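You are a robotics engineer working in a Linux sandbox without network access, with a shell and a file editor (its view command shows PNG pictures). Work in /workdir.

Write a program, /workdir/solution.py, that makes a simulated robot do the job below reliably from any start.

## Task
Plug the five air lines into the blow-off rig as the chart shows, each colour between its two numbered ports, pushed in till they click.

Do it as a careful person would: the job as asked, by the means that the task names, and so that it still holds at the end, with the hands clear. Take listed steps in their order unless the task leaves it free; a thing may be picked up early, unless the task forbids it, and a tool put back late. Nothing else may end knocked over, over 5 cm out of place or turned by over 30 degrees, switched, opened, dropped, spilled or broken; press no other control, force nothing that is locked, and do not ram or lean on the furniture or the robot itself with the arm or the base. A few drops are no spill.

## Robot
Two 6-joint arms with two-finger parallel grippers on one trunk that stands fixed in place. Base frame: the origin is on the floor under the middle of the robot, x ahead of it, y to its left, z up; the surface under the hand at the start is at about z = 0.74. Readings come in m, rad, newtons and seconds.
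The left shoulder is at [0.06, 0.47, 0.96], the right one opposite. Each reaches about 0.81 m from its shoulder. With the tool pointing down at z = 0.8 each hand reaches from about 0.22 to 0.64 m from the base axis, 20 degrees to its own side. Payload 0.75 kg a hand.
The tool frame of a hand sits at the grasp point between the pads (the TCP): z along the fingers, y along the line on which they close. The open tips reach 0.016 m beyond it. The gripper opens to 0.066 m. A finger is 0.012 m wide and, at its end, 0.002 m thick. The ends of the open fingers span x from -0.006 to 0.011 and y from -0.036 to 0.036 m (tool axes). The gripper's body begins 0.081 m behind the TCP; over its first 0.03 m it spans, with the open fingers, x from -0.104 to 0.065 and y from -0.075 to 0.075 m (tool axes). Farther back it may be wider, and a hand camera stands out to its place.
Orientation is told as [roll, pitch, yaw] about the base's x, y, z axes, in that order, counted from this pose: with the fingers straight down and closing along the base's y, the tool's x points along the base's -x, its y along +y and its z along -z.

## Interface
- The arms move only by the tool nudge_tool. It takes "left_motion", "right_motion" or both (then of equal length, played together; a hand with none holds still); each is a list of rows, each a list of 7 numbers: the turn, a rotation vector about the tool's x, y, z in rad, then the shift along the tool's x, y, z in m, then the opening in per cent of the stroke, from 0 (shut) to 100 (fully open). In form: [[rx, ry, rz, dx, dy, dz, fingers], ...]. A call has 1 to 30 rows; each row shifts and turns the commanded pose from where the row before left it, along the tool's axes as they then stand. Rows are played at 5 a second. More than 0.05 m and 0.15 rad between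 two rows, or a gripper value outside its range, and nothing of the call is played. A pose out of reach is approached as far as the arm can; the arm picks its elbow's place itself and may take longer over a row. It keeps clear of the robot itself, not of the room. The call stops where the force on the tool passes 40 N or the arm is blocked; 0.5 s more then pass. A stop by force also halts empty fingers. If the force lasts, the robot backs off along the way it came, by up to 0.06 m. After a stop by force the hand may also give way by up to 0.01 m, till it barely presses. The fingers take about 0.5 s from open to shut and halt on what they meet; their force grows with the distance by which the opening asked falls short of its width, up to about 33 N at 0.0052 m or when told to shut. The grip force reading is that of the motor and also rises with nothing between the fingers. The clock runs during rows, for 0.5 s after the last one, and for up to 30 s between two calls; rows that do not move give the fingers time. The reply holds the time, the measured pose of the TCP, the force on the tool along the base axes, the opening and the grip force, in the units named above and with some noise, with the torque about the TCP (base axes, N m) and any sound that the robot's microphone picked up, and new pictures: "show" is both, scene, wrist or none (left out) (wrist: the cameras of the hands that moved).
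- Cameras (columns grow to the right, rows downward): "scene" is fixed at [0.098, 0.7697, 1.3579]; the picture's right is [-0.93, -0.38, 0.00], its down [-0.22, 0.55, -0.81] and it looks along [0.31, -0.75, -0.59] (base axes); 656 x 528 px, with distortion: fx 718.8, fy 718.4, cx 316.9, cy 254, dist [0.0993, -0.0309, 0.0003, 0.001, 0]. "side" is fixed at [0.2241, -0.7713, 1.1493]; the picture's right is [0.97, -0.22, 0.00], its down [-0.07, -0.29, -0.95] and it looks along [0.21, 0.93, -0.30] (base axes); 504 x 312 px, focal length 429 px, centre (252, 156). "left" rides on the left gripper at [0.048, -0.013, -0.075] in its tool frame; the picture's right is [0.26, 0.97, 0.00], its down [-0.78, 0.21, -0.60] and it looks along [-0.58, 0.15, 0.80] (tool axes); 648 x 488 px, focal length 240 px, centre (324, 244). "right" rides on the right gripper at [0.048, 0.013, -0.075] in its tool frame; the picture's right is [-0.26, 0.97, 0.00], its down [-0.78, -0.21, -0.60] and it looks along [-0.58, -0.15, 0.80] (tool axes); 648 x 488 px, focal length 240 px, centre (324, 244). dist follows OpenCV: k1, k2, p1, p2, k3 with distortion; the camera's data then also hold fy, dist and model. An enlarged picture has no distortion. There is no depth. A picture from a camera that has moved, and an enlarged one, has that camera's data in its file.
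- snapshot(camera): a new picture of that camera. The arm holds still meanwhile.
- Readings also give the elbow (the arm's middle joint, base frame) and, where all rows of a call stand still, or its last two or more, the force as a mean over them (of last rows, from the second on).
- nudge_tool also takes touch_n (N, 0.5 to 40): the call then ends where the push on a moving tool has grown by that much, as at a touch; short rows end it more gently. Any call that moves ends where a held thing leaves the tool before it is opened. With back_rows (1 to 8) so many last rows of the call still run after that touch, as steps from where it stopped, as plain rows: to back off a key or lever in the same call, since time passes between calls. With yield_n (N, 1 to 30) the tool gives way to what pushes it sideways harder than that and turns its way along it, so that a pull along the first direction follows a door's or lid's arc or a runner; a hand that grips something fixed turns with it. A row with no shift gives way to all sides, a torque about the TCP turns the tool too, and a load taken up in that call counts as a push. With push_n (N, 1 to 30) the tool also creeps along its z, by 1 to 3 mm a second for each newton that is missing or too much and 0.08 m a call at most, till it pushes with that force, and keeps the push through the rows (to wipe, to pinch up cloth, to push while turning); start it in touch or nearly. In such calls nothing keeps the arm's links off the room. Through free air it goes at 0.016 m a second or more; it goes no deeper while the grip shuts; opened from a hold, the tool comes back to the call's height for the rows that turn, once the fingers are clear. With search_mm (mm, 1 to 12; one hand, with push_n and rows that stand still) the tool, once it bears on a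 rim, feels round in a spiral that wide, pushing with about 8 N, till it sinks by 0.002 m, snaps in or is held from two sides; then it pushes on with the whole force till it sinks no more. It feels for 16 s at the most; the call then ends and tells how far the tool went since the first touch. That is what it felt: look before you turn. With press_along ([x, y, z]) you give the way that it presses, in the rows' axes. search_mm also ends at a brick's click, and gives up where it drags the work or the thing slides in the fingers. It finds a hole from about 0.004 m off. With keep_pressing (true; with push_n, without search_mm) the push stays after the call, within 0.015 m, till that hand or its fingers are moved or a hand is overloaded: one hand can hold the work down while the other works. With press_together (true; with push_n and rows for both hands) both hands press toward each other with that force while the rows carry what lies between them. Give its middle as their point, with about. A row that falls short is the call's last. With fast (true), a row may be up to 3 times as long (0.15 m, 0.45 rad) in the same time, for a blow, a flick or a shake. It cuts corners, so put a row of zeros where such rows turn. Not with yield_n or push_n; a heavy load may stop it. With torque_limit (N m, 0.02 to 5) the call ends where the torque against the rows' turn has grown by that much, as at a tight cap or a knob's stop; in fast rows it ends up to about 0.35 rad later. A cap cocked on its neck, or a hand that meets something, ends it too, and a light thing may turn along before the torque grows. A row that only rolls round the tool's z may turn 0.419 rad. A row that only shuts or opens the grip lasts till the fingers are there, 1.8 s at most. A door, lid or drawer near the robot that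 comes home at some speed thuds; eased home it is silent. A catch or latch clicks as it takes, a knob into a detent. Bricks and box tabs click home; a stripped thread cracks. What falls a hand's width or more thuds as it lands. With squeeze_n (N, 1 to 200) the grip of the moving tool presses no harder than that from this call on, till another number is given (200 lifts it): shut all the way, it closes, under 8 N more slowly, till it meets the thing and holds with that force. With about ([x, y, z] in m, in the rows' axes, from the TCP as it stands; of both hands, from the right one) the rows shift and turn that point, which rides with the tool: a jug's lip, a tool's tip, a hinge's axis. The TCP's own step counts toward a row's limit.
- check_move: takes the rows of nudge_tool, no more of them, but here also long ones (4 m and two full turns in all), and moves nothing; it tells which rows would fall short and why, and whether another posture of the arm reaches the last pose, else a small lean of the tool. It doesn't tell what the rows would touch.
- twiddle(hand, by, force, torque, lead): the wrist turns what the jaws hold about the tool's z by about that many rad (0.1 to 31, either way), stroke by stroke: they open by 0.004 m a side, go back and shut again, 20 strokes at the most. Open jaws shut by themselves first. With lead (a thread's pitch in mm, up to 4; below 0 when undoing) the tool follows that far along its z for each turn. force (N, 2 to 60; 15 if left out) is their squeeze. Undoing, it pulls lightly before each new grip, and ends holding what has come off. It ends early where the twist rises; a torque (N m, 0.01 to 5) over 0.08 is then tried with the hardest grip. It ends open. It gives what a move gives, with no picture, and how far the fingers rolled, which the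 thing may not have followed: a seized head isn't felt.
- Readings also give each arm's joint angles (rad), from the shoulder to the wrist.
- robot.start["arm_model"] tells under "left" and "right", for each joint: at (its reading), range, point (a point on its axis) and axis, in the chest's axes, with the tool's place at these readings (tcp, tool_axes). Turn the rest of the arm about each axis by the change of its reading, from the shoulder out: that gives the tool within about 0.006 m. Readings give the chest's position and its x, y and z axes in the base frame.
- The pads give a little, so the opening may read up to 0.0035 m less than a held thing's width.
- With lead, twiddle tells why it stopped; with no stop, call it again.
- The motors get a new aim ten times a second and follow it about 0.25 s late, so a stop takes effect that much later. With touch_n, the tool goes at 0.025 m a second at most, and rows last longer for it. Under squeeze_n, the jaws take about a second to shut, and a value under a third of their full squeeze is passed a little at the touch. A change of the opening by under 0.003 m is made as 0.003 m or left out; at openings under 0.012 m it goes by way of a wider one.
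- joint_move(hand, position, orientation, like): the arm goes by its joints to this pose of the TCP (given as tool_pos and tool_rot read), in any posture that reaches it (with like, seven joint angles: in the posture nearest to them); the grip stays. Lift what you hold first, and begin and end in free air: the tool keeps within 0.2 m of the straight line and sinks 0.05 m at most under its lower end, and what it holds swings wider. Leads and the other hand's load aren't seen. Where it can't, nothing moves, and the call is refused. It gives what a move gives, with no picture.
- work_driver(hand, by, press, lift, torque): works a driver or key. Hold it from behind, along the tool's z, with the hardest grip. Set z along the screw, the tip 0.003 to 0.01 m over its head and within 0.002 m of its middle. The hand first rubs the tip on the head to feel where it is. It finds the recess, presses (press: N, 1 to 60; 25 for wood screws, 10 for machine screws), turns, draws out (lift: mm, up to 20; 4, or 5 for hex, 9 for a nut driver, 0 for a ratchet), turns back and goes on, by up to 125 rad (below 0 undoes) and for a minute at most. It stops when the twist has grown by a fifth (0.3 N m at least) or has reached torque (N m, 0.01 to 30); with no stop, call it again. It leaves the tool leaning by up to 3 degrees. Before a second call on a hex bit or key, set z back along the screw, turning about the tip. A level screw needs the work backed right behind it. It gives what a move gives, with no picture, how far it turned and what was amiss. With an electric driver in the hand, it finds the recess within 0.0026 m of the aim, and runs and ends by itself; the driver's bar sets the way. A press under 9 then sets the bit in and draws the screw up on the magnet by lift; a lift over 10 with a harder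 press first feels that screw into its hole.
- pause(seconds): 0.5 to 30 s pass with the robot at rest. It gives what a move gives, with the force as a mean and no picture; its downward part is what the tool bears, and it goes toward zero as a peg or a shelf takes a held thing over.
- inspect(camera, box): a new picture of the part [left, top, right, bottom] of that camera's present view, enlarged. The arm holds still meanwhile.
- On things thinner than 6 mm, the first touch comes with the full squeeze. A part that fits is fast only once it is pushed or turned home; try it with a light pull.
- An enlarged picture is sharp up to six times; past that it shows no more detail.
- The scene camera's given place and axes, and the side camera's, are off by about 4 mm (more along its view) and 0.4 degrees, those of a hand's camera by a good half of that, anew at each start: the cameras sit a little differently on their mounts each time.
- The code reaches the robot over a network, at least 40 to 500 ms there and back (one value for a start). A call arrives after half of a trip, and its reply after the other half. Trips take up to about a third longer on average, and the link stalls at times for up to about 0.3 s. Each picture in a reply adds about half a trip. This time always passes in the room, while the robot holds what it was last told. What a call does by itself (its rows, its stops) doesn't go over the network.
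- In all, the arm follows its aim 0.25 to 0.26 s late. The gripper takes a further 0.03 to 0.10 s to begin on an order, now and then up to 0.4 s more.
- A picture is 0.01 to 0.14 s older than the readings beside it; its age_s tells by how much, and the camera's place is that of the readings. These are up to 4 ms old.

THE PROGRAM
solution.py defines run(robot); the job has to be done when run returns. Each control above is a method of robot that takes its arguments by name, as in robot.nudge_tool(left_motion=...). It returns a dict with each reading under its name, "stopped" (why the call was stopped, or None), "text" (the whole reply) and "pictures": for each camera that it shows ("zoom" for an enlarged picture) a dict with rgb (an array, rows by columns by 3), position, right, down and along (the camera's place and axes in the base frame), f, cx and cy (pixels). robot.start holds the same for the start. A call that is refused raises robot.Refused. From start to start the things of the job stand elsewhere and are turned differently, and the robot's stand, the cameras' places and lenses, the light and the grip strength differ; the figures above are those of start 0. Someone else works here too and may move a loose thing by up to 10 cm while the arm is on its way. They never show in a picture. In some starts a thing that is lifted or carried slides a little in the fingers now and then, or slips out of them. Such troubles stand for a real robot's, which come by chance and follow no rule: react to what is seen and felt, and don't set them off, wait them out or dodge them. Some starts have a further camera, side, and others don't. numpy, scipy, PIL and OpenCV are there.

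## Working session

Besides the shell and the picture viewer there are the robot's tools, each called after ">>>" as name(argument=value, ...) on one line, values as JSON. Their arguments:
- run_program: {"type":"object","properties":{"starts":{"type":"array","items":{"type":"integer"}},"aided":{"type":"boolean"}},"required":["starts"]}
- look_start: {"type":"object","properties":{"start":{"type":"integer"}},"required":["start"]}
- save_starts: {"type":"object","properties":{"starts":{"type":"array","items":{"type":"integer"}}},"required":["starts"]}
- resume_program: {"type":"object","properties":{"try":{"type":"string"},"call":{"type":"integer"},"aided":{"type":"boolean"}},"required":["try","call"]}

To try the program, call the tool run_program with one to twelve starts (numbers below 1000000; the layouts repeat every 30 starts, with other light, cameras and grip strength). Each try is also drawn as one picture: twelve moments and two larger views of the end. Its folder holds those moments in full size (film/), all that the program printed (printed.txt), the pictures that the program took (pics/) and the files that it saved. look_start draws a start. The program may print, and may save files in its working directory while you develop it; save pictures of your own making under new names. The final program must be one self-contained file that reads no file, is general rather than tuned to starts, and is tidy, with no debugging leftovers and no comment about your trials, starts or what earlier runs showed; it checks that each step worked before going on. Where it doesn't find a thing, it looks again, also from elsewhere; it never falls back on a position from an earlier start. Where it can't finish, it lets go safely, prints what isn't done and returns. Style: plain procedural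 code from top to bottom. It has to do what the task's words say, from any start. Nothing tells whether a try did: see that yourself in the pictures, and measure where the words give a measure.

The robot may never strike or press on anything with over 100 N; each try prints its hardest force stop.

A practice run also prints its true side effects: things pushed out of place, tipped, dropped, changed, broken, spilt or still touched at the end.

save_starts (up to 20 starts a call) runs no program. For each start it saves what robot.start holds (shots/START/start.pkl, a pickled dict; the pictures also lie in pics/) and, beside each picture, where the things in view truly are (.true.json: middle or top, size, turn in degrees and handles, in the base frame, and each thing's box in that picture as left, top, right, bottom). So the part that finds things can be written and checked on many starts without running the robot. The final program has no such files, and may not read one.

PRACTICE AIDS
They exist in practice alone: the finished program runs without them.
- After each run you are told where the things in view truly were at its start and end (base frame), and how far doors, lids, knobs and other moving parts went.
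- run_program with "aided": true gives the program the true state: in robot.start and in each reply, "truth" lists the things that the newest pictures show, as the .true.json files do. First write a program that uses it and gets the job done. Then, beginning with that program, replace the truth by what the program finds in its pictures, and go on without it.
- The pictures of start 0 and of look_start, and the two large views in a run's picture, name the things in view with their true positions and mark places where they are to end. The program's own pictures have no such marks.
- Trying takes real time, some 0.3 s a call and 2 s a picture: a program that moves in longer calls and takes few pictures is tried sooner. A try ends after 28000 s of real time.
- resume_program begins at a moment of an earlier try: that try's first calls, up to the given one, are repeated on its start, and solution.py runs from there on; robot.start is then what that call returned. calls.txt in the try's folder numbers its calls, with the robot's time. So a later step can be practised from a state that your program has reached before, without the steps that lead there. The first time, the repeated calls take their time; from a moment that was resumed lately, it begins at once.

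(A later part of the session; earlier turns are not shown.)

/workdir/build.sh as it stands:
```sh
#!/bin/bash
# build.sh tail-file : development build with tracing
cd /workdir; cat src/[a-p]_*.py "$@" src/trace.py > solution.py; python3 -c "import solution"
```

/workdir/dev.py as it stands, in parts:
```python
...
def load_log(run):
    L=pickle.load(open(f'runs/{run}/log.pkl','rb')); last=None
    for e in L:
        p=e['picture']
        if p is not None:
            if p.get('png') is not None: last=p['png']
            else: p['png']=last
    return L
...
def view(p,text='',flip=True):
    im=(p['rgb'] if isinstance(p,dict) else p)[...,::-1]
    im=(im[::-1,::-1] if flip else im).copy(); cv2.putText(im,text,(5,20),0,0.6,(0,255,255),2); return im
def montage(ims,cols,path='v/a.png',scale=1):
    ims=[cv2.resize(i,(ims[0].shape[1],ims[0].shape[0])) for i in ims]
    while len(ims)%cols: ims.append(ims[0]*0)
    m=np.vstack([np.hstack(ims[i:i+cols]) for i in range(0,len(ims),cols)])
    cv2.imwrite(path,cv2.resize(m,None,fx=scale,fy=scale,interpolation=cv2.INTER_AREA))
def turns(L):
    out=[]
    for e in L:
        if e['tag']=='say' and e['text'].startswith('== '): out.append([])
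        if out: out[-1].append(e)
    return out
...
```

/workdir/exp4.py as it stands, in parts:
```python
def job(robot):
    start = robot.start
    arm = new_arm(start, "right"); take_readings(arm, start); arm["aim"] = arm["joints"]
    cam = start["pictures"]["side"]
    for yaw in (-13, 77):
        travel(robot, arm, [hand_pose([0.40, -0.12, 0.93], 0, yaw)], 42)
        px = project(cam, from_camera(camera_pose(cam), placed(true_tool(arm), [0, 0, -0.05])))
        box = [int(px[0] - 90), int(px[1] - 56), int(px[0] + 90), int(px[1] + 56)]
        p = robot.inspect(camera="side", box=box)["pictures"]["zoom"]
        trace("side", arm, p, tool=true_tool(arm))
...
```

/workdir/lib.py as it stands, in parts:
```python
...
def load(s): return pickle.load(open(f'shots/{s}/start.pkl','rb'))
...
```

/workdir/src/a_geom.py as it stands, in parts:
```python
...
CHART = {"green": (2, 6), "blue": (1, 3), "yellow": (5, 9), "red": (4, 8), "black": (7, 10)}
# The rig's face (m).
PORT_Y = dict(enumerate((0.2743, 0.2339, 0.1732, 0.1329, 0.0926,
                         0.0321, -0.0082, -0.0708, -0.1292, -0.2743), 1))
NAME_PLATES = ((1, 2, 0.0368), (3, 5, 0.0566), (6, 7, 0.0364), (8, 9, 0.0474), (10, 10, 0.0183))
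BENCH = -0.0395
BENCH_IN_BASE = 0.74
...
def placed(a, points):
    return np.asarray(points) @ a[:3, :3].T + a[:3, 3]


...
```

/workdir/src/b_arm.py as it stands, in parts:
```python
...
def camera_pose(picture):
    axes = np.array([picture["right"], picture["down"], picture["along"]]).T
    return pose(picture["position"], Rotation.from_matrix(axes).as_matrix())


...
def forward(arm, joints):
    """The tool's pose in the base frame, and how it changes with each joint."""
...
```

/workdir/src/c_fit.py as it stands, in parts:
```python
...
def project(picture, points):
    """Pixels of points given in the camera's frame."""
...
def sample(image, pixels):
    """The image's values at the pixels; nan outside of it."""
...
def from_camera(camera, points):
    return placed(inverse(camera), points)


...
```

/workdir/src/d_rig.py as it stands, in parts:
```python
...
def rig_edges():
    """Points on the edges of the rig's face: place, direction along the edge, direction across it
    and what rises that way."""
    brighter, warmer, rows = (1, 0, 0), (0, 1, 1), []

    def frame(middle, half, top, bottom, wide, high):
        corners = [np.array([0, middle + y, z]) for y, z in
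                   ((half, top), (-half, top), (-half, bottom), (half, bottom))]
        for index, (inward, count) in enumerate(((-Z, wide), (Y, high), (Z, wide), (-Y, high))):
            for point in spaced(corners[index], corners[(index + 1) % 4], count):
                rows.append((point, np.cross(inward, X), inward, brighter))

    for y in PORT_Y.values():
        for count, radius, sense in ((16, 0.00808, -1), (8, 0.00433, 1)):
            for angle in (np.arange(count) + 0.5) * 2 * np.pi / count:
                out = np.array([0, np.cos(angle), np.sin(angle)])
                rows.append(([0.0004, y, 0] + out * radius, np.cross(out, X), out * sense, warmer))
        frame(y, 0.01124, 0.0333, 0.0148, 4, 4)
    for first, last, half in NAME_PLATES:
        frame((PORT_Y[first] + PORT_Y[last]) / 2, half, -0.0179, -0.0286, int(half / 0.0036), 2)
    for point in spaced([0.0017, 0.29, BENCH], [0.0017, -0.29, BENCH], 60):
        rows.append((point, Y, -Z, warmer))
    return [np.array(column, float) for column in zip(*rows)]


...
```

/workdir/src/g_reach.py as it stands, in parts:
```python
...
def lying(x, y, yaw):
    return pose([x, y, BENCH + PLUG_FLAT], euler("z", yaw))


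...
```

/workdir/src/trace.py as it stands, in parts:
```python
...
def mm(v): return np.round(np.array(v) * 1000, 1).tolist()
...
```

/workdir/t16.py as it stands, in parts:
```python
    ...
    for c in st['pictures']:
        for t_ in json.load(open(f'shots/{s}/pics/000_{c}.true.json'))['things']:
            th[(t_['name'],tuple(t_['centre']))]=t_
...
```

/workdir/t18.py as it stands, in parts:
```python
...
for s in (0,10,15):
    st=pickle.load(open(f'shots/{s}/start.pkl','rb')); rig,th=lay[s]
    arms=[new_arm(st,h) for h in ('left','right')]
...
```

View /workdir/v/a.png

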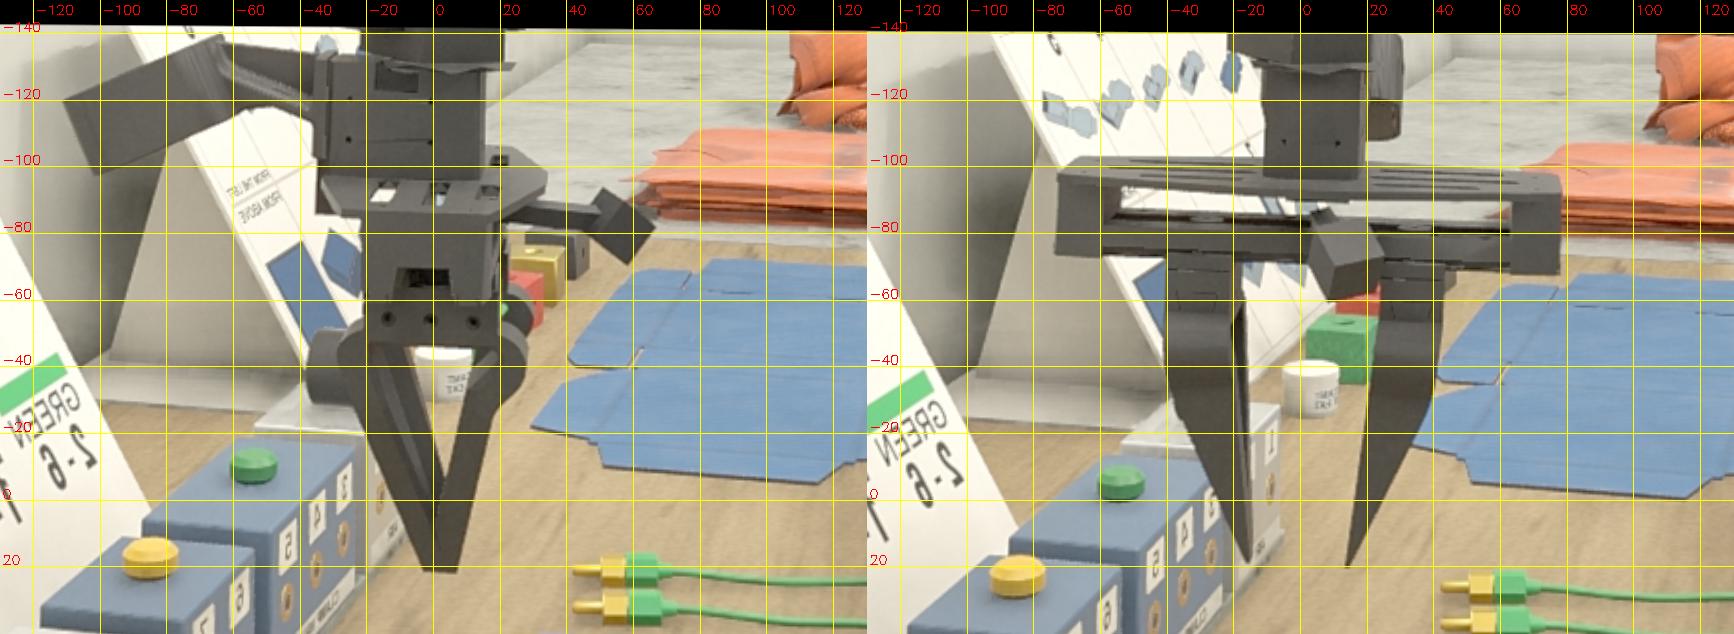

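```bash
cd /workdir; python3 - <<'E'
import re
s=open('src/a_geom.py').read()
s=s.replace('''(0.2743, 0.2339, 0.1732, 0.1329, 0.0926,
                         0.0321, -0.0082, -0.0708, -0.1292, -0.2743), 1))''','''(0.272, 0.232, 0.172, 0.132, 0.092,
                         0.032, -0.008, -0.070, -0.128, -0.272), 1))''')
s=s.replace("((1, 2, 0.0368), (3, 5, 0.0566), (6, 7, 0.0364), (8, 9, 0.0474), (10, 10, 0.0183))","((1, 2, 0.0365), (3, 5, 0.0561), (6, 7, 0.0361), (8, 9, 0.047), (10, 10, 0.0181))")
s=s.replace("BENCH = -0.0395","BENCH = -0.0393")
open('src/a_geom.py','w').write(s)
s=open('src/d_rig.py').read()
s=s.replace("(16, 0.00808, -1), (8, 0.00433, 1)","(16, 0.008, -1), (8, 0.0043, 1)").replace("frame(y, 0.01124, 0.0333, 0.0148, 4, 4)","frame(y, 0.01115, 0.033, 0.0147, 4, 4)").replace("-0.0179, -0.0286","-0.01775, -0.02835")
open('src/d_rig.py','w').write(s)
E
./build.sh exp3.py
cat > t20.py <<'E'
from dev import *
import functools
lay=pickle.load(open('layouts.pkl','rb'))
MATE={a:b for p in CHART.values() for a,b in (p,p[::-1])}
def leg(port,other,done):
    t=np.linspace(0,1,24); span=abs(other-PORT_Y[port])
    depth=(0.185-0.15*span) if done else 0.19
    h=np.interp(t,(0,0.1,0.35,0.65,0.9,1),(0,0.02,0.2,0.5,0.73,1))
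    return np.c_[-0.036-depth*t,PORT_Y[port]+(other-PORT_Y[port])/2*h]
def cover(plug,port,other,done):
    pts=placed(plug,np.outer(np.linspace(-0.018,0.022,6),X))[:,:2]
    d=np.linalg.norm(pts[:,None]-leg(port,other,done),axis=2).min()
    grip=placed(plug,-0.015*X)[:2]
    body=np.linalg.norm(grip-[np.clip(grip[0],-0.04,0),PORT_Y[port]])
    return max(np.clip((0.03-d)/0.02,0,1),np.clip((0.045-body)/0.02,0,1))
for s in range(30):
    rig,th=lay[s]; 
    y=round((rig[1,3]-0.008)/0.05)*0.05+0.008; x=0.5435 if rig[0,3]>0.52 else 0.4935
    P={}
    for c,ports in CHART.items():
        ps=[lying(t['centre'][0]-x,t['centre'][1]-y,t['yaw']-90) for t in th if t['name']==c+' air plug']
        ps.sort(key=lambda p:-p[1,3])
        for k,p in zip(ports,ps): P[k]=p
    C={(j,k,d):cover(P[j],k,PORT_Y[MATE[k]] if d else P[MATE[k]][1,3],d) for j in P for k in P for d in (0,1)}
    @functools.lru_cache(None)
    def best(S):
        if len(S)==10: return (0,())
        o=[]
        for j in P:
            if j in S: continue
            c=sum(C[j,k,int(MATE[k] in S)] for k in S if k!=MATE[j])
            if MATE[j] not in S:
                opening=(PORT_Y[j]-P[j][1,3])*(1 if j<MATE[j] else -1)
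                c+=np.clip((0.02-opening)/0.04,0,1)*np.clip((-0.03-P[j][0,3])/0.05,0,1)*1.0
            c+=0.02*sum(MATE[k] not in S for k in S)
            r=best(S|{j}); o.append((c+r[0],((j,round(c,1)),)+r[1]))
        return min(o)
    b=best(frozenset()); print(s,round(b[0],2),' '.join(f'{j}'+(f'({c})' if c>0.1 else '') for j,c in b[1]))
E
python3 t20.py
```

```text
0 1.62 3(1.0) 5 6 2 1 4 8 9(0.4) 7 10
1 0.96 2 1 3 4 8 5 6(0.6) 9(0.2) 7 10
2 0.52 5 6 2 1 3(0.2) 4 8 9(0.2) 7 10
3 0.32 6 2 1 3(0.2) 4 5 9 8 7 10
4 0.35 5 6 2 1 3(0.2) 4 9 8 7 10
5 1.23 1 3 4 8 5 9 6(1.0) 2(0.2) 7 10
6 1.21 6 2 1 3 4 8 5(1.0) 9 7 10
7 1.1 6 2 1 3 4 8 5(1.0) 9 7 10
8 0.26 5 6 2 1 3 4 8 9 7 10
9 0.55 6 2 1 3 4 9 5(0.4) 8 7 10
10 0.84 6 2 1 3 4 5(0.7) 9 8 7 10
11 1.36 1 5 6 3(0.8) 2 4 8 9(0.4) 7 10
12 0.82 5 6 2 1(0.6) 3 4 8 9 7 10
13 1.37 5 6 2 1 3(0.2) 4 8 9 7(1.0) 10
14 1.1 4 8 7 10 9 5 6 2 1 3(1.0)
15 1.1 1 3 4 8 5 9 6(1.0) 2 7 10
16 1.58 2(0.3) 1 3 6(1.0) 4 5 9 8 7 10
17 1.09 6 2 1 3(0.4) 4 5(0.2) 9 8(0.4) 7 10
18 1.31 3(1.0) 5 6 2 1 4 9 8 7 10
19 0.47 6 2 1 3 4 9 5(0.3) 8 7 10
20 1.15 1 6 3(0.4) 2(0.2) 4 9 5(0.4) 8 7 10
21 1.29 6 2 1 3 4 5(0.2) 9 8(1.0) 7 10
22 2.0 2(0.7) 1 3 4 8 5 6(0.3) 9(0.9) 7 10
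23 0.71 6 2 1 3 5 8(0.5) 9 4 7 10
24 1.15 6 2 1 3 4 5(0.3) 9 8(0.8) 7 10
25 1.23 6 2 1 3(0.2) 4 5(0.9) 9 8 7 10
26 1.33 6 2 1 3 4 5(0.3) 9 8(0.9) 7 10
27 2.1 1 3 4 8 5 9(1.0) 6(1.0) 2 7 10
28 1.1 6 2 1 3 4 8 5(1.0) 9 7 10
29 1.44 6 2 1 3(0.3) 4 8 5(0.8) 9(0.3) 7 10
```

```bash
cd /workdir; cat > t21.py <<'E'
from dev import *
import re,sys
def rd(t,k):
    m=re.search(k+r': (\[.*?\])',t); return np.array(eval(m.group(1))) if m else None
A=[];B=[];R=[]
for run in sys.argv[1:]:
    L=load_log(run)
    for t in turns(L):
        idx=[i for i,e in enumerate(t) if e['tag']=='say' and e['text'].startswith('   ')]
        if len(idx)<8: continue
        arm=[e for e in t if e['tag']=='held'][-1]['arm']; h=arm['hand']
        S=[(t[i-1]['arm'],eval(re.findall(r'\[[^\]]*\]',t[i]['text'])[0])) for i in idx[1:]]
        a0=S[0][0]; J=forward(arm,a0['joints'])[1]; F0=rd(a0['text'],h+'_mean force'); M0=rd(a0['text'],h+'_moment')
        for a,d in S[4:]:
            if 'snap' in a['text'] or 'stopped in' in a['text'] or d[0]>10.6: continue
            F=rd(a['text'],h+'_mean force'); M=rd(a['text'],h+'_moment')
            if abs(M[1]-M0[1])>0.2: continue
            A.append(-J[:3].T@(F-F0)); B.append((a['aim']-a['joints'])-(a0['aim']-a0['joints'])); R.append(np.r_[F-F0,d])
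A,B,R=map(np.array,(A,B,R)); print(len(A))
for j in range(6): k=(A[:,j]@B[:,j])/(A[:,j]@A[:,j]); print(j,round(1/k), mm(B[:,j].std()), mm((B[:,j]-k*A[:,j]).std()))
print(np.round(R[np.argsort(R[:,0])][:14],1))
E
python3 t21.py 012_start0 012_start10 012_start15
```

```text
31
0 159 13.0 2.3
1 216 4.5 3.1
2 696 6.7 6.0
3 52 6.9 5.5
4 111 7.0 5.4
5 0 5.6 6.4
[[-17.2  -2.1   1.4  10.3  -0.3   0.1]
 [-17.    0.4   2.7  10.5   0.2   0.1]
 [-16.8  -0.   -0.6   9.8   0.    0.1]
 [-16.1   2.3   2.8   9.9   0.1   0.1]
 [-15.7  -0.8   3.6   9.8   0.2  -0. ]
 [-14.   -2.6  -1.7   9.3  -0.2   0. ]
 [-13.8  -0.7  -0.2   9.7  -0.1   0.1]
 [-13.7  -2.7  -1.6   9.7  -0.1   0.4]
 [-13.4 -11.8  -4.6   9.5  -0.7   0.4]
 [-12.8  -0.7   0.2   9.7  -0.5  -0. ]
 [-12.6  -0.9  -1.    9.1  -0.4  -0.1]
 [-12.4   1.2   1.    9.1   0.1   0.2]
 [-11.4  -2.9  -0.8   8.9  -0.5   0.2]
 [-10.9  -3.1  -0.8   8.9  -0.    0.6]]
```

```bash
cd /workdir; cat > t22.py <<'E'
from dev import *
import json
H={c:[] for c in list(CHART)+['table']}; meds=[]; thumbs=[]
for s in range(30):
    st=pickle.load(open(f'shots/{s}/start.pkl','rb'))
    for c in ('left','right'):
        p=st['pictures'][c]; th=json.load(open(f'shots/{s}/pics/000_{c}.true.json'))['things']
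        rgb=cv2.GaussianBlur(p['rgb'].astype(np.float32),(0,0),0.7)+6
        f=np.dstack([np.log(rgb[...,0]/rgb[...,1]),np.log(rgb[...,1]/rgb[...,2]),np.log(rgb.max(2))])
        cam=camera_pose(p); x,y=np.meshgrid(np.arange(0.28,0.48,0.002),np.arange(-0.25,0.25,0.002))
        v=sample(f,project(p,from_camera(cam,np.dstack([x,y,x*0+0.74])))).reshape(-1,3); v=v[np.isfinite(v).all(1)&(v[:,2]>np.log(75))]
        if len(v)<500: continue
        m=np.median(v,0); meds.append(m); H['table'].append(v[::5]-m)
        for t in th:
            if t['name'].endswith('plug'):
                b=t['box']; H[t['name'].split()[0]].append((f[max(b[1],0):b[3],max(b[0],0):b[2]]-m).reshape(-1,3))
    thumbs.append(cv2.resize(view(st['pictures']['right'],str(s)),(194,146),interpolation=cv2.INTER_AREA))
meds=np.array(meds); print(meds.mean(0),meds.std(0),meds.min(0),meds.max(0))
ims=[]
for a,b in ((0,1),(1,2)):
  for c,v in H.items():
    v=np.concatenate(v); h=np.histogram2d(v[:,b],v[:,a],bins=160,range=[[-2,2],[-2,2]])[0][::-1]
    im=cv2.applyColorMap(cv2.resize((np.log1p(h)/np.log1p(h.max())*255).astype(np.uint8),(320,320),interpolation=0),cv2.COLORMAP_TURBO)
    for k in range(1,8): cv2.line(im,(k*40,0),(k*40,320),(160,160,160)); cv2.line(im,(0,k*40),(320,k*40),(160,160,160))
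    cv2.putText(im,c+' '+'uvl'[a]+'uvl'[b],(5,20),0,0.6,(255,255,255),2); ims.append(im)
montage(ims,6); montage(thumbs,10,'v/b.png')
a=cv2.imread('v/a.png'); b=cv2.imread('v/b.png')[:,:1920]; cv2.imwrite('v/a.png',np.vstack([a,b]))
E
python3 t22.py
```

```text
Traceback (most recent call last):
  File "/workdir/t22.py", line 16, in <module>
    b=t['box']; H[t['name'].split()[0]].append((f[max(b[1],0):b[3],max(b[0],0):b[2]]-m).reshape(-1,3))
      ~^^^^^^^
KeyError: 'box'
```

View /workdir/v/a.png

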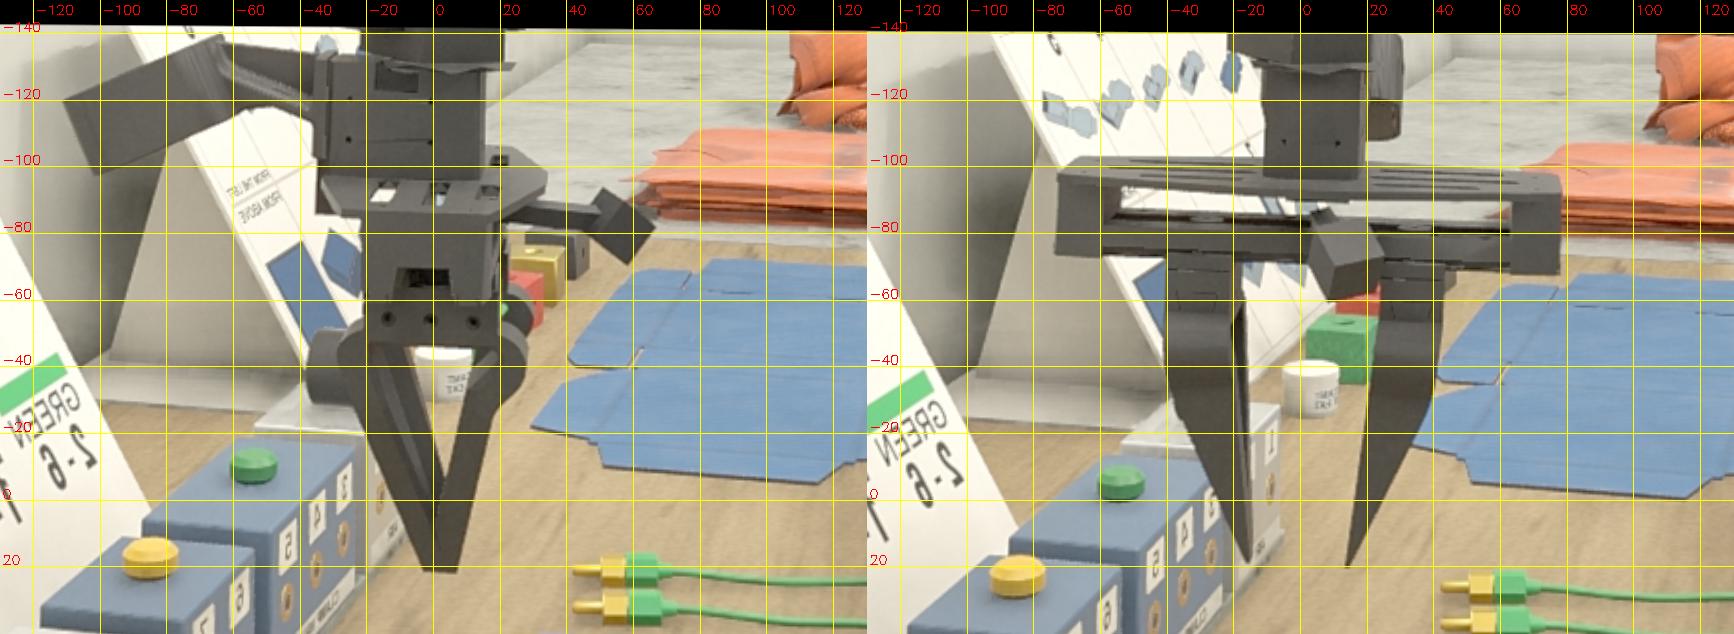

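```bash
cd /workdir; sed -i "s/if t\['name'\].endswith('plug'):/if t['name'].endswith('plug') and 'box' in t:/" t22.py; python3 t22.py
```

```text
[0.1564 0.338  4.9367] [0.0363 0.0271 0.111 ] [0.037  0.2757 4.7089] [0.2377 0.4134 5.1941]
```

View /workdir/v/a.png

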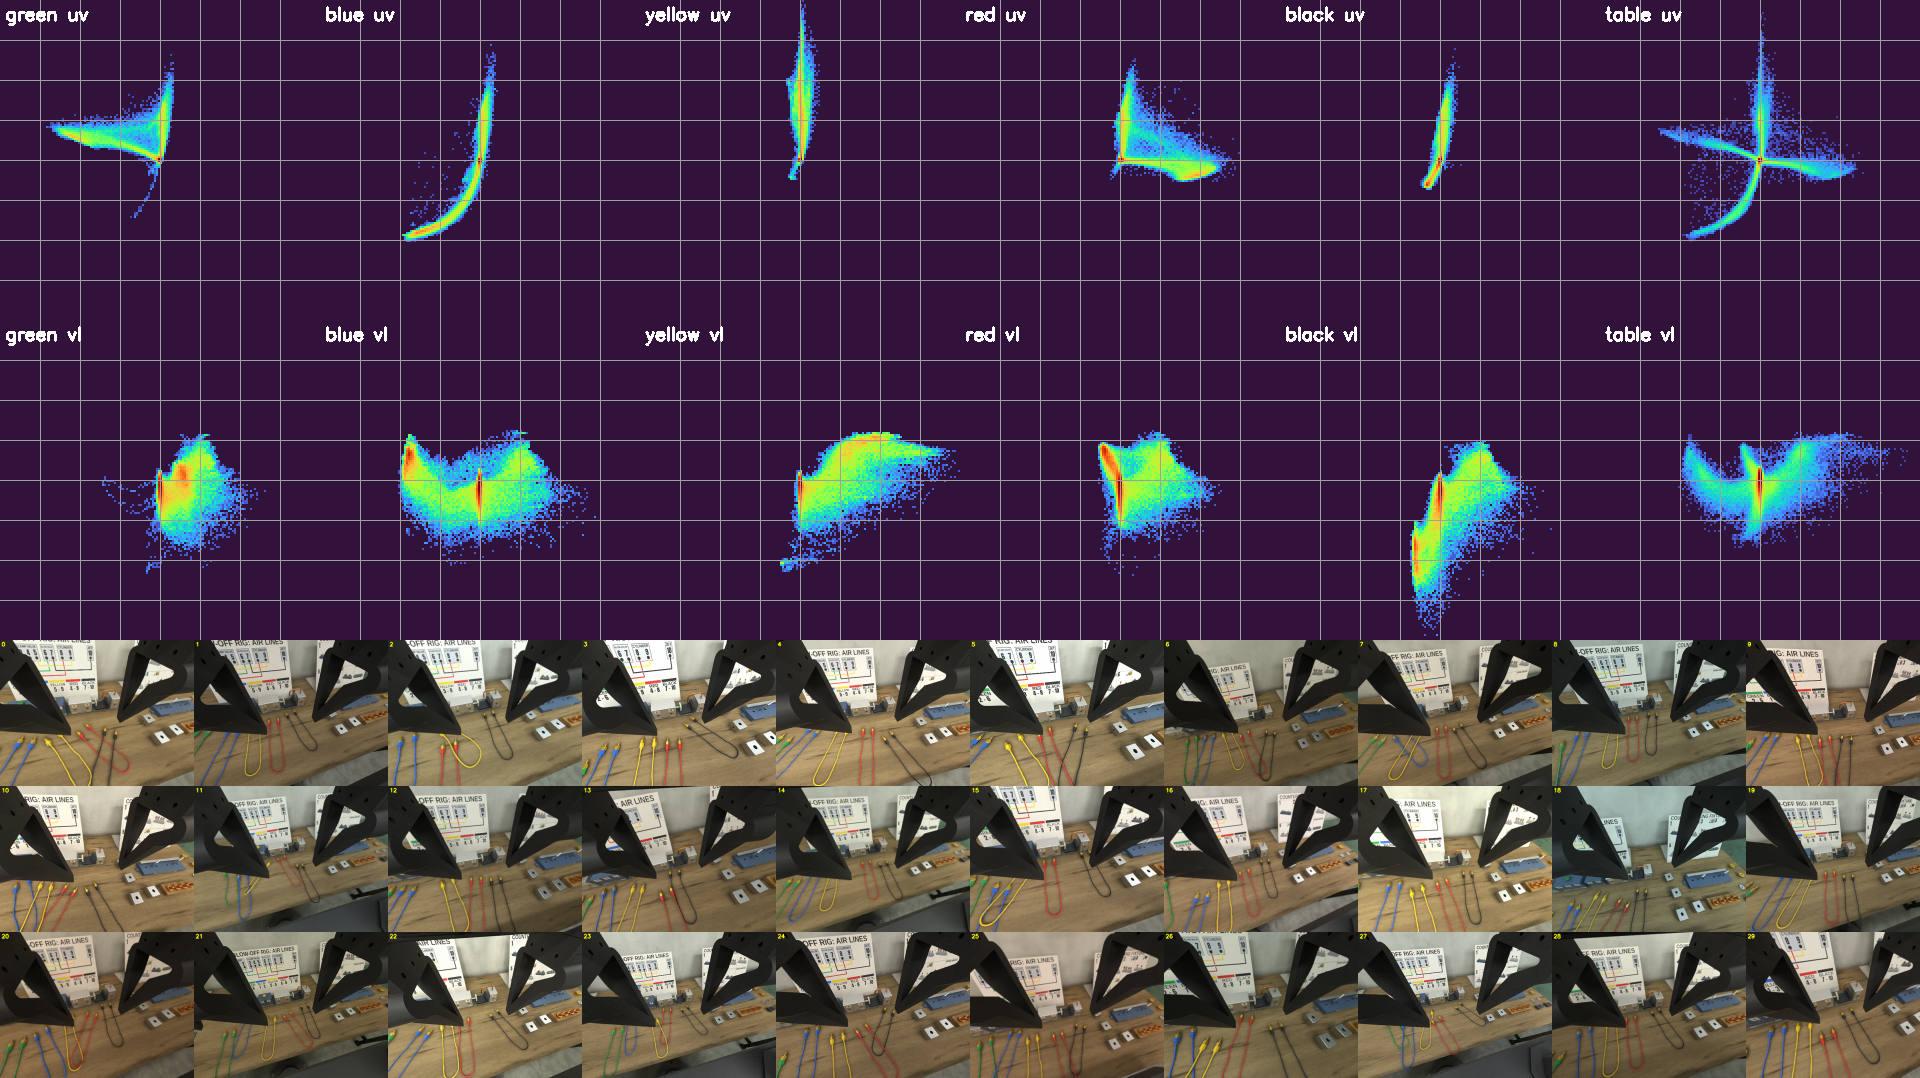

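```bash
cd /workdir; ls; wc -l src/*.py exp3.py; cat build.sh; cat src/a_geom.py src/b_arm.py
```

```text
base.py
build.sh
cal.pkl
dev.py
exp1.py
exp2.py
exp3.py
exp4.py
exp_common.py
fixed.pkl
flip.py
layouts.pkl
lib.py
mont.py
par.pkl
pics
plug.py
pushes.py
rig.py
runs
shots
solution.py
src
start0
t1.py
t10.py
t11.py
t12.py
t13.py
t14.py
t15.py
t16.py
t17.py
t18.py
t19.py
t2.py
t20.py
t21.py
t22.py
t3.py
t4.py
t5.py
t6.py
t7.py
t8.py
t9.py
v
views.pkl
   87 src/a_geom.py
  190 src/b_arm.py
   94 src/c_fit.py
  118 src/d_rig.py
   69 src/e_plug.py
   69 src/g_reach.py
  169 src/h_hand.py
   21 src/trace.py
   98 exp3.py
  915 total
#!/bin/bash
# build.sh tail-file : development build with tracing
cd /workdir; cat src/[a-p]_*.py "$@" src/trace.py > solution.py; python3 -c "import solution"
"""Plug the five air lines into the blow-off rig.

All places are in the rig's frame: the origin is on the line through the ports, x runs into the
ports, y to the left and z up. The arms' readings are off by millimetres and degrees, so each
hand camera keeps measuring where it truly is against the rig's face.
"""
import cv2
import numpy as np
from scipy.spatial.transform import Rotation

# The chart: which two ports each colour joins.
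CHART = {"green": (2, 6), "blue": (1, 3), "yellow": (5, 9), "red": (4, 8), "black": (7, 10)}

# The rig's face (m).
PORT_Y = dict(enumerate((0.272, 0.232, 0.172, 0.132, 0.092,
                         0.032, -0.008, -0.070, -0.128, -0.272), 1))
NAME_PLATES = ((1, 2, 0.0365), (3, 5, 0.0561), (6, 7, 0.0361), (8, 9, 0.047), (10, 10, 0.0181))
BENCH = -0.0393
BENCH_IN_BASE = 0.74

# A plug, along its axis from the joint between the coloured and the brass hexagon (m).
PLUG_TIP, PLUG_FRONT, PLUG_BACK, PLUG_BOOT = 0.0258, 0.0116, -0.0155, -0.0225
PLUG_CORNER, PLUG_FLAT, NIPPLE = 0.00808, 0.007, 0.0029
# How deep the tip is once it has clicked, and where along a plug the fingers' heel goes (m).
HOME_DEPTH, GRIP_AT = 0.014, -0.0065
# The leans of the fingers with which a plug is taken (degrees).
TILTS = (10, 15, 20, 25, 30)

# The hand: the rear corner of a fingertip in the tool's frame, and the stroke (m).
FINGER_HEEL = np.array([0.008, 0.0, 0.016])
STROKE = 0.066
JOINTS = [0, 1, 3, 4, 5, 6]
EASY_JOINTS = np.array([0.7, 0.6, 1.4, 0.0, 1.0, 0.7])
# How far a joint's aim leads it while it turns up or down (rad).
LEAD_UP = np.array([0.003, 0.007, 0.009, 0.004, 0.001, 0.004])
LEAD_DOWN = np.array([-0.003, -0.026, -0.005, -0.004, -0.005, -0.004])
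# The joints' stiffness (N m per rad).
STIFFNESS = np.array([140.0, 210.0, 400.0, 60.0, 145.0, 30.0])
FINGERS_DOWN = np.diag([-1.0, 1.0, -1.0])
X, Y, Z = np.eye(3)


class Trouble(Exception):
    """A step did not work."""


# ---------------------------------------------------------------- poses

def pose(position=(0, 0, 0), turn=np.eye(3)):
    matrix = np.eye(4)
    matrix[:3, :3], matrix[:3, 3] = turn, position
    return matrix


def euler(axes, angles):
    return Rotation.from_euler(axes, angles, degrees=True).as_matrix()


def inverse(a):
    return pose(-a[:3, :3].T @ a[:3, 3], a[:3, :3].T)


def placed(a, points):
    return np.asarray(points) @ a[:3, :3].T + a[:3, 3]


def shifted(a, shift):
    return pose(a[:3, 3] + shift, a[:3, :3])


def moved(a, change):
    """The pose after a shift and a turn about its own origin, both along the outer axes."""
    return pose(a[:3, 3] + change[:3], cv2.Rodrigues(np.array(change[3:], float))[0] @ a[:3, :3])


def change_to(a, b):
    return np.r_[b[:3, 3] - a[:3, 3], Rotation.from_matrix(b[:3, :3] @ a[:3, :3].T).as_rotvec()]


def hand_pose(position, tilt, yaw=0.0, roll=0.0):
    """Fingers leaning forward by tilt, rolled about the forward line, then turned (degrees)."""
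    return pose(position, euler("yxz", [-tilt, roll, yaw]) @ FINGERS_DOWN)


def unit(vectors):
    return vectors / (np.linalg.norm(vectors, axis=-1, keepdims=True) + 1e-12)


# ---------------------------------------------------------------- the arms

def read_pose(reply, hand):
    turn = Rotation.from_euler("xyz", reply[hand + "_tool_rot"]).as_matrix()
    return pose(reply[hand + "_tool_pos"], turn @ FINGERS_DOWN)


def camera_pose(picture):
    axes = np.array([picture["right"], picture["down"], picture["along"]]).T
    return pose(picture["position"], Rotation.from_matrix(axes).as_matrix())


def new_arm(start, hand):
    """All that is kept about one arm. Its errors are a shift of its base, five terms for each
    joint (see joint_terms) and the camera's seat."""
    model, chest = start["arm_model"][hand], np.array(start["chest position"])
    spread = np.r_[[0.008] * 3, 0.02, 0.015, 0.015, 0.035, 0.03, 0.035, [0.012] * 6,
                   [0.003] * 12, [0.001, 0.001, 0.001, 0.003, 0.003, 0.003],
                   [0.002] * 3, [0.005] * 3]
    at = np.array(model["at"])[JOINTS]
    return {"hand": hand, "side": 1 if hand == "left" else -1, "at": at,
            "range": np.array(model["range"])[JOINTS],
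            "points": np.array(model["point"])[JOINTS] + chest,
            "axes": unit(np.array(model["axis"])[JOINTS]),
            "tool": pose(model["tcp"] + chest,
                         Rotation.from_matrix(np.array(model["tool_axes"]).T).as_matrix()),
            "seat": inverse(read_pose(start, hand)) @ camera_pose(start["pictures"][hand]),
            "errors": np.zeros(len(spread)), "doubt": np.diag(spread ** 2), "play": spread[27:33],
            "base": np.eye(4), "joints": at, "aim": at, "measured_at": at,
            "lens": start["pictures"][hand], "grip": 100.0, "reply": start}


def forward(arm, joints):
    """The tool's pose in the base frame, and how it changes with each joint."""
    turns = Rotation.from_rotvec(arm["axes"] * (joints - arm["at"])[:, None]).as_matrix()
    link, points, axes = np.eye(4), [], []
    for turn, point, axis in zip(turns, arm["points"], arm["axes"]):
        points.append(placed(link, point))
        axes.append(link[:3, :3] @ axis)
        link = link @ pose(point - turn @ point, turn)
    tool = link @ arm["tool"]
    return tool, np.r_[np.cross(axes, tool[:3, 3] - np.array(points)).T, np.array(axes).T]


def backward(arm, tool, joints):
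    """The joints near the given ones that put the tool at a pose in the base frame, or None."""
    for _ in range(40):
        now, rates = forward(arm, joints)
        miss = change_to(now, tool)
        if np.abs(miss).max() < 2e-6:
            return joints
        step = np.linalg.solve(rates.T @ rates + 1e-6 * np.eye(6), rates.T @ miss)
        joints = np.clip(joints + step * min(1, 0.3 / np.abs(step).max()), *arm["range"].T)
    return None


def joint_terms(arm, joints):
    """Each joint's error is an offset, a slope, a ripple and the play in its gears."""
    angle = joints - arm["at"]
    return np.hstack([np.diag(term) for term in
                      (np.ones(6), angle, np.sin(3 * angle), np.cos(3 * angle), np.ones(6))])


def true_tool(arm, joints=None):
    joints = arm["joints"] if joints is None else joints
    tool = forward(arm, joints + joint_terms(arm, joints) @ arm["errors"][3:33])[0]
    return shifted(arm["base"] @ tool, arm["errors"][:3])


def true_seat(arm):
    return moved(arm["seat"], arm["errors"][33:])


def joints_for(arm, tool, near=None):
    """The readings at which the tool truly has this pose, or None if it is out of reach."""
    near = arm["joints"] if near is None else near
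    target = inverse(arm["base"]) @ shifted(tool, -arm["errors"][:3])
    true = backward(arm, target, near)
    if true is None:
        return None
    joints = true - joint_terms(arm, true) @ arm["errors"][3:33]
    return true - joint_terms(arm, joints) @ arm["errors"][3:33]


def expected_camera(arm):
    """Where the hand camera should be, and how that depends on the arm's errors."""
    joints = arm["joints"]
    kept = np.exp(-np.abs(joints - arm["measured_at"]) / 0.2)
    fading = np.r_[np.ones(27), kept, np.ones(6)]
    arm["errors"] = arm["errors"] * fading
    arm["doubt"] = arm["doubt"] * np.outer(fading, fading)
    arm["doubt"][27:33, 27:33] += np.diag((1 - kept ** 2) * arm["play"] ** 2)
    arm["measured_at"] = joints
    tool = true_tool(arm)
    camera = tool @ true_seat(arm)
    rates = np.kron(np.eye(2), arm["base"][:3, :3]) @ forward(arm, joints)[1]
    rates[:3] += np.cross(rates[3:].T, camera[:3, 3] - tool[:3, 3]).T
    return camera, np.hstack([np.eye(6)[:, :3], rates @ joint_terms(arm, joints),
                              np.kron(np.eye(2), tool[:3, :3])])


def learn(arm, rates, expected_doubt, change, doubt):
    """A Kalman step on the arm's errors, after a fit has changed a pose and narrowed its doubt."""
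    gain = arm["doubt"] @ rates.T @ np.linalg.inv(expected_doubt)
    arm["errors"] = arm["errors"] + gain @ change
    arm["doubt"] = arm["doubt"] - gain @ (expected_doubt - doubt) @ gain.T


def take_readings(arm, reply, loaded=False):
    hand = arm["hand"]
    read = np.array(reply[hand + "_joint angles"])[JOINTS]
    fine = backward(arm, read_pose(reply, hand), read)
    arm["joints"] = read if fine is None or np.abs(fine - read).max() > 0.01 else fine
    arm["reply"] = reply
    if not loaded:
        arm["aim"] = np.clip(arm["aim"], arm["joints"] + LEAD_DOWN - 0.005,
                             arm["joints"] + LEAD_UP + 0.005)


def send(robot, arm, aims, grip=None, rest=1, loaded=False, **options):
    """Play aims (poses in the base frame), one row each. Tells whether all were played."""
    arm["grip"] = arm["grip"] if grip is None else float(np.clip(grip, 0, 100))
    last, rows = forward(arm, arm["aim"])[0], []
    for aim in aims:
        step = inverse(last) @ aim
        turn = Rotation.from_matrix(step[:3, :3]).as_rotvec()
        rows.append([*np.round(turn, 5).tolist(), *step[:3, 3].tolist(), arm["grip"]])
        last = aim
        joints = backward(arm, aim, arm["aim"])
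        arm["aim"] = arm["aim"] if joints is None else joints
    rows += [[0, 0, 0, 0, 0, 0, arm["grip"]]] * rest
    for first in range(0, len(rows), 30):
        reply = robot.nudge_tool(**{arm["hand"] + "_motion": rows[first:first + 30]}, **options)
        if reply["stopped"]:
            break
    take_readings(arm, reply, loaded)
    if reply["stopped"] and "now the measured one" in reply["stopped"]:
        arm["aim"] = arm["joints"]
    trace("send", arm, rows=len(rows), stopped=reply["stopped"])
    return not reply["stopped"]


def line_between(a, b, stride):
    change = change_to(a, b)
    count = max(np.linalg.norm(change[:3]) / stride, np.linalg.norm(change[3:]) / 0.1, 1)
    return [moved(a, change * part) for part in np.linspace(0, 1, int(np.ceil(count)) + 1)[1:]]


def travel(robot, arm, tools, grip=None, stride=0.025, onward=None):
    """Go through true poses in straight lines. The last aim leads the joints for the way that the
    hand goes next (onward) or else the way that it came."""
    joints, way = arm["joints"], [forward(arm, arm["aim"])[0]]
    for index, tool in enumerate(tools):
        before, joints = joints, joints_for(arm, tool, joints)
        if joints is None:
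            raise Trouble("out of reach")
        aim = joints
        if index == len(tools) - 1:
            end, rates = forward(arm, joints)
            heading = change_to(forward(arm, before)[0], end)
            if onward is not None:
                heading = np.r_[arm["base"][:3, :3].T @ onward * 0.02, 0, 0, 0]
            share = np.clip(0.5 + np.linalg.solve(rates, heading) / 0.02, 0, 1)
            aim = joints + LEAD_DOWN + (LEAD_UP - LEAD_DOWN) * share
        way += line_between(way[-1], forward(arm, aim)[0], stride)
    return send(robot, arm, way[1:], grip)


def slide(robot, arm, shift, stride=0.01, **options):
    """Shift the aim without turning it."""
    aim = forward(arm, arm["aim"])[0]
    end = shifted(aim, arm["base"][:3, :3].T @ shift)
    return send(robot, arm, line_between(aim, end, stride), **options)


def glide(robot, arm, point, goal, steps):
    """Bring a point of the tool to a goal in steps, each making up for what the last one missed."""
    start = placed(true_tool(arm), point)
    for part in np.linspace(0, 1, steps + 1)[1:]:
        target = start + (goal - start) * part
        if not slide(robot, arm, target - placed(true_tool(arm), point)):
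            return False
    return True


def set_grip(robot, arm, grip):
    send(robot, arm, [], grip, rest=3)
    return arm["reply"][arm["hand"] + "_grip_width"]
```

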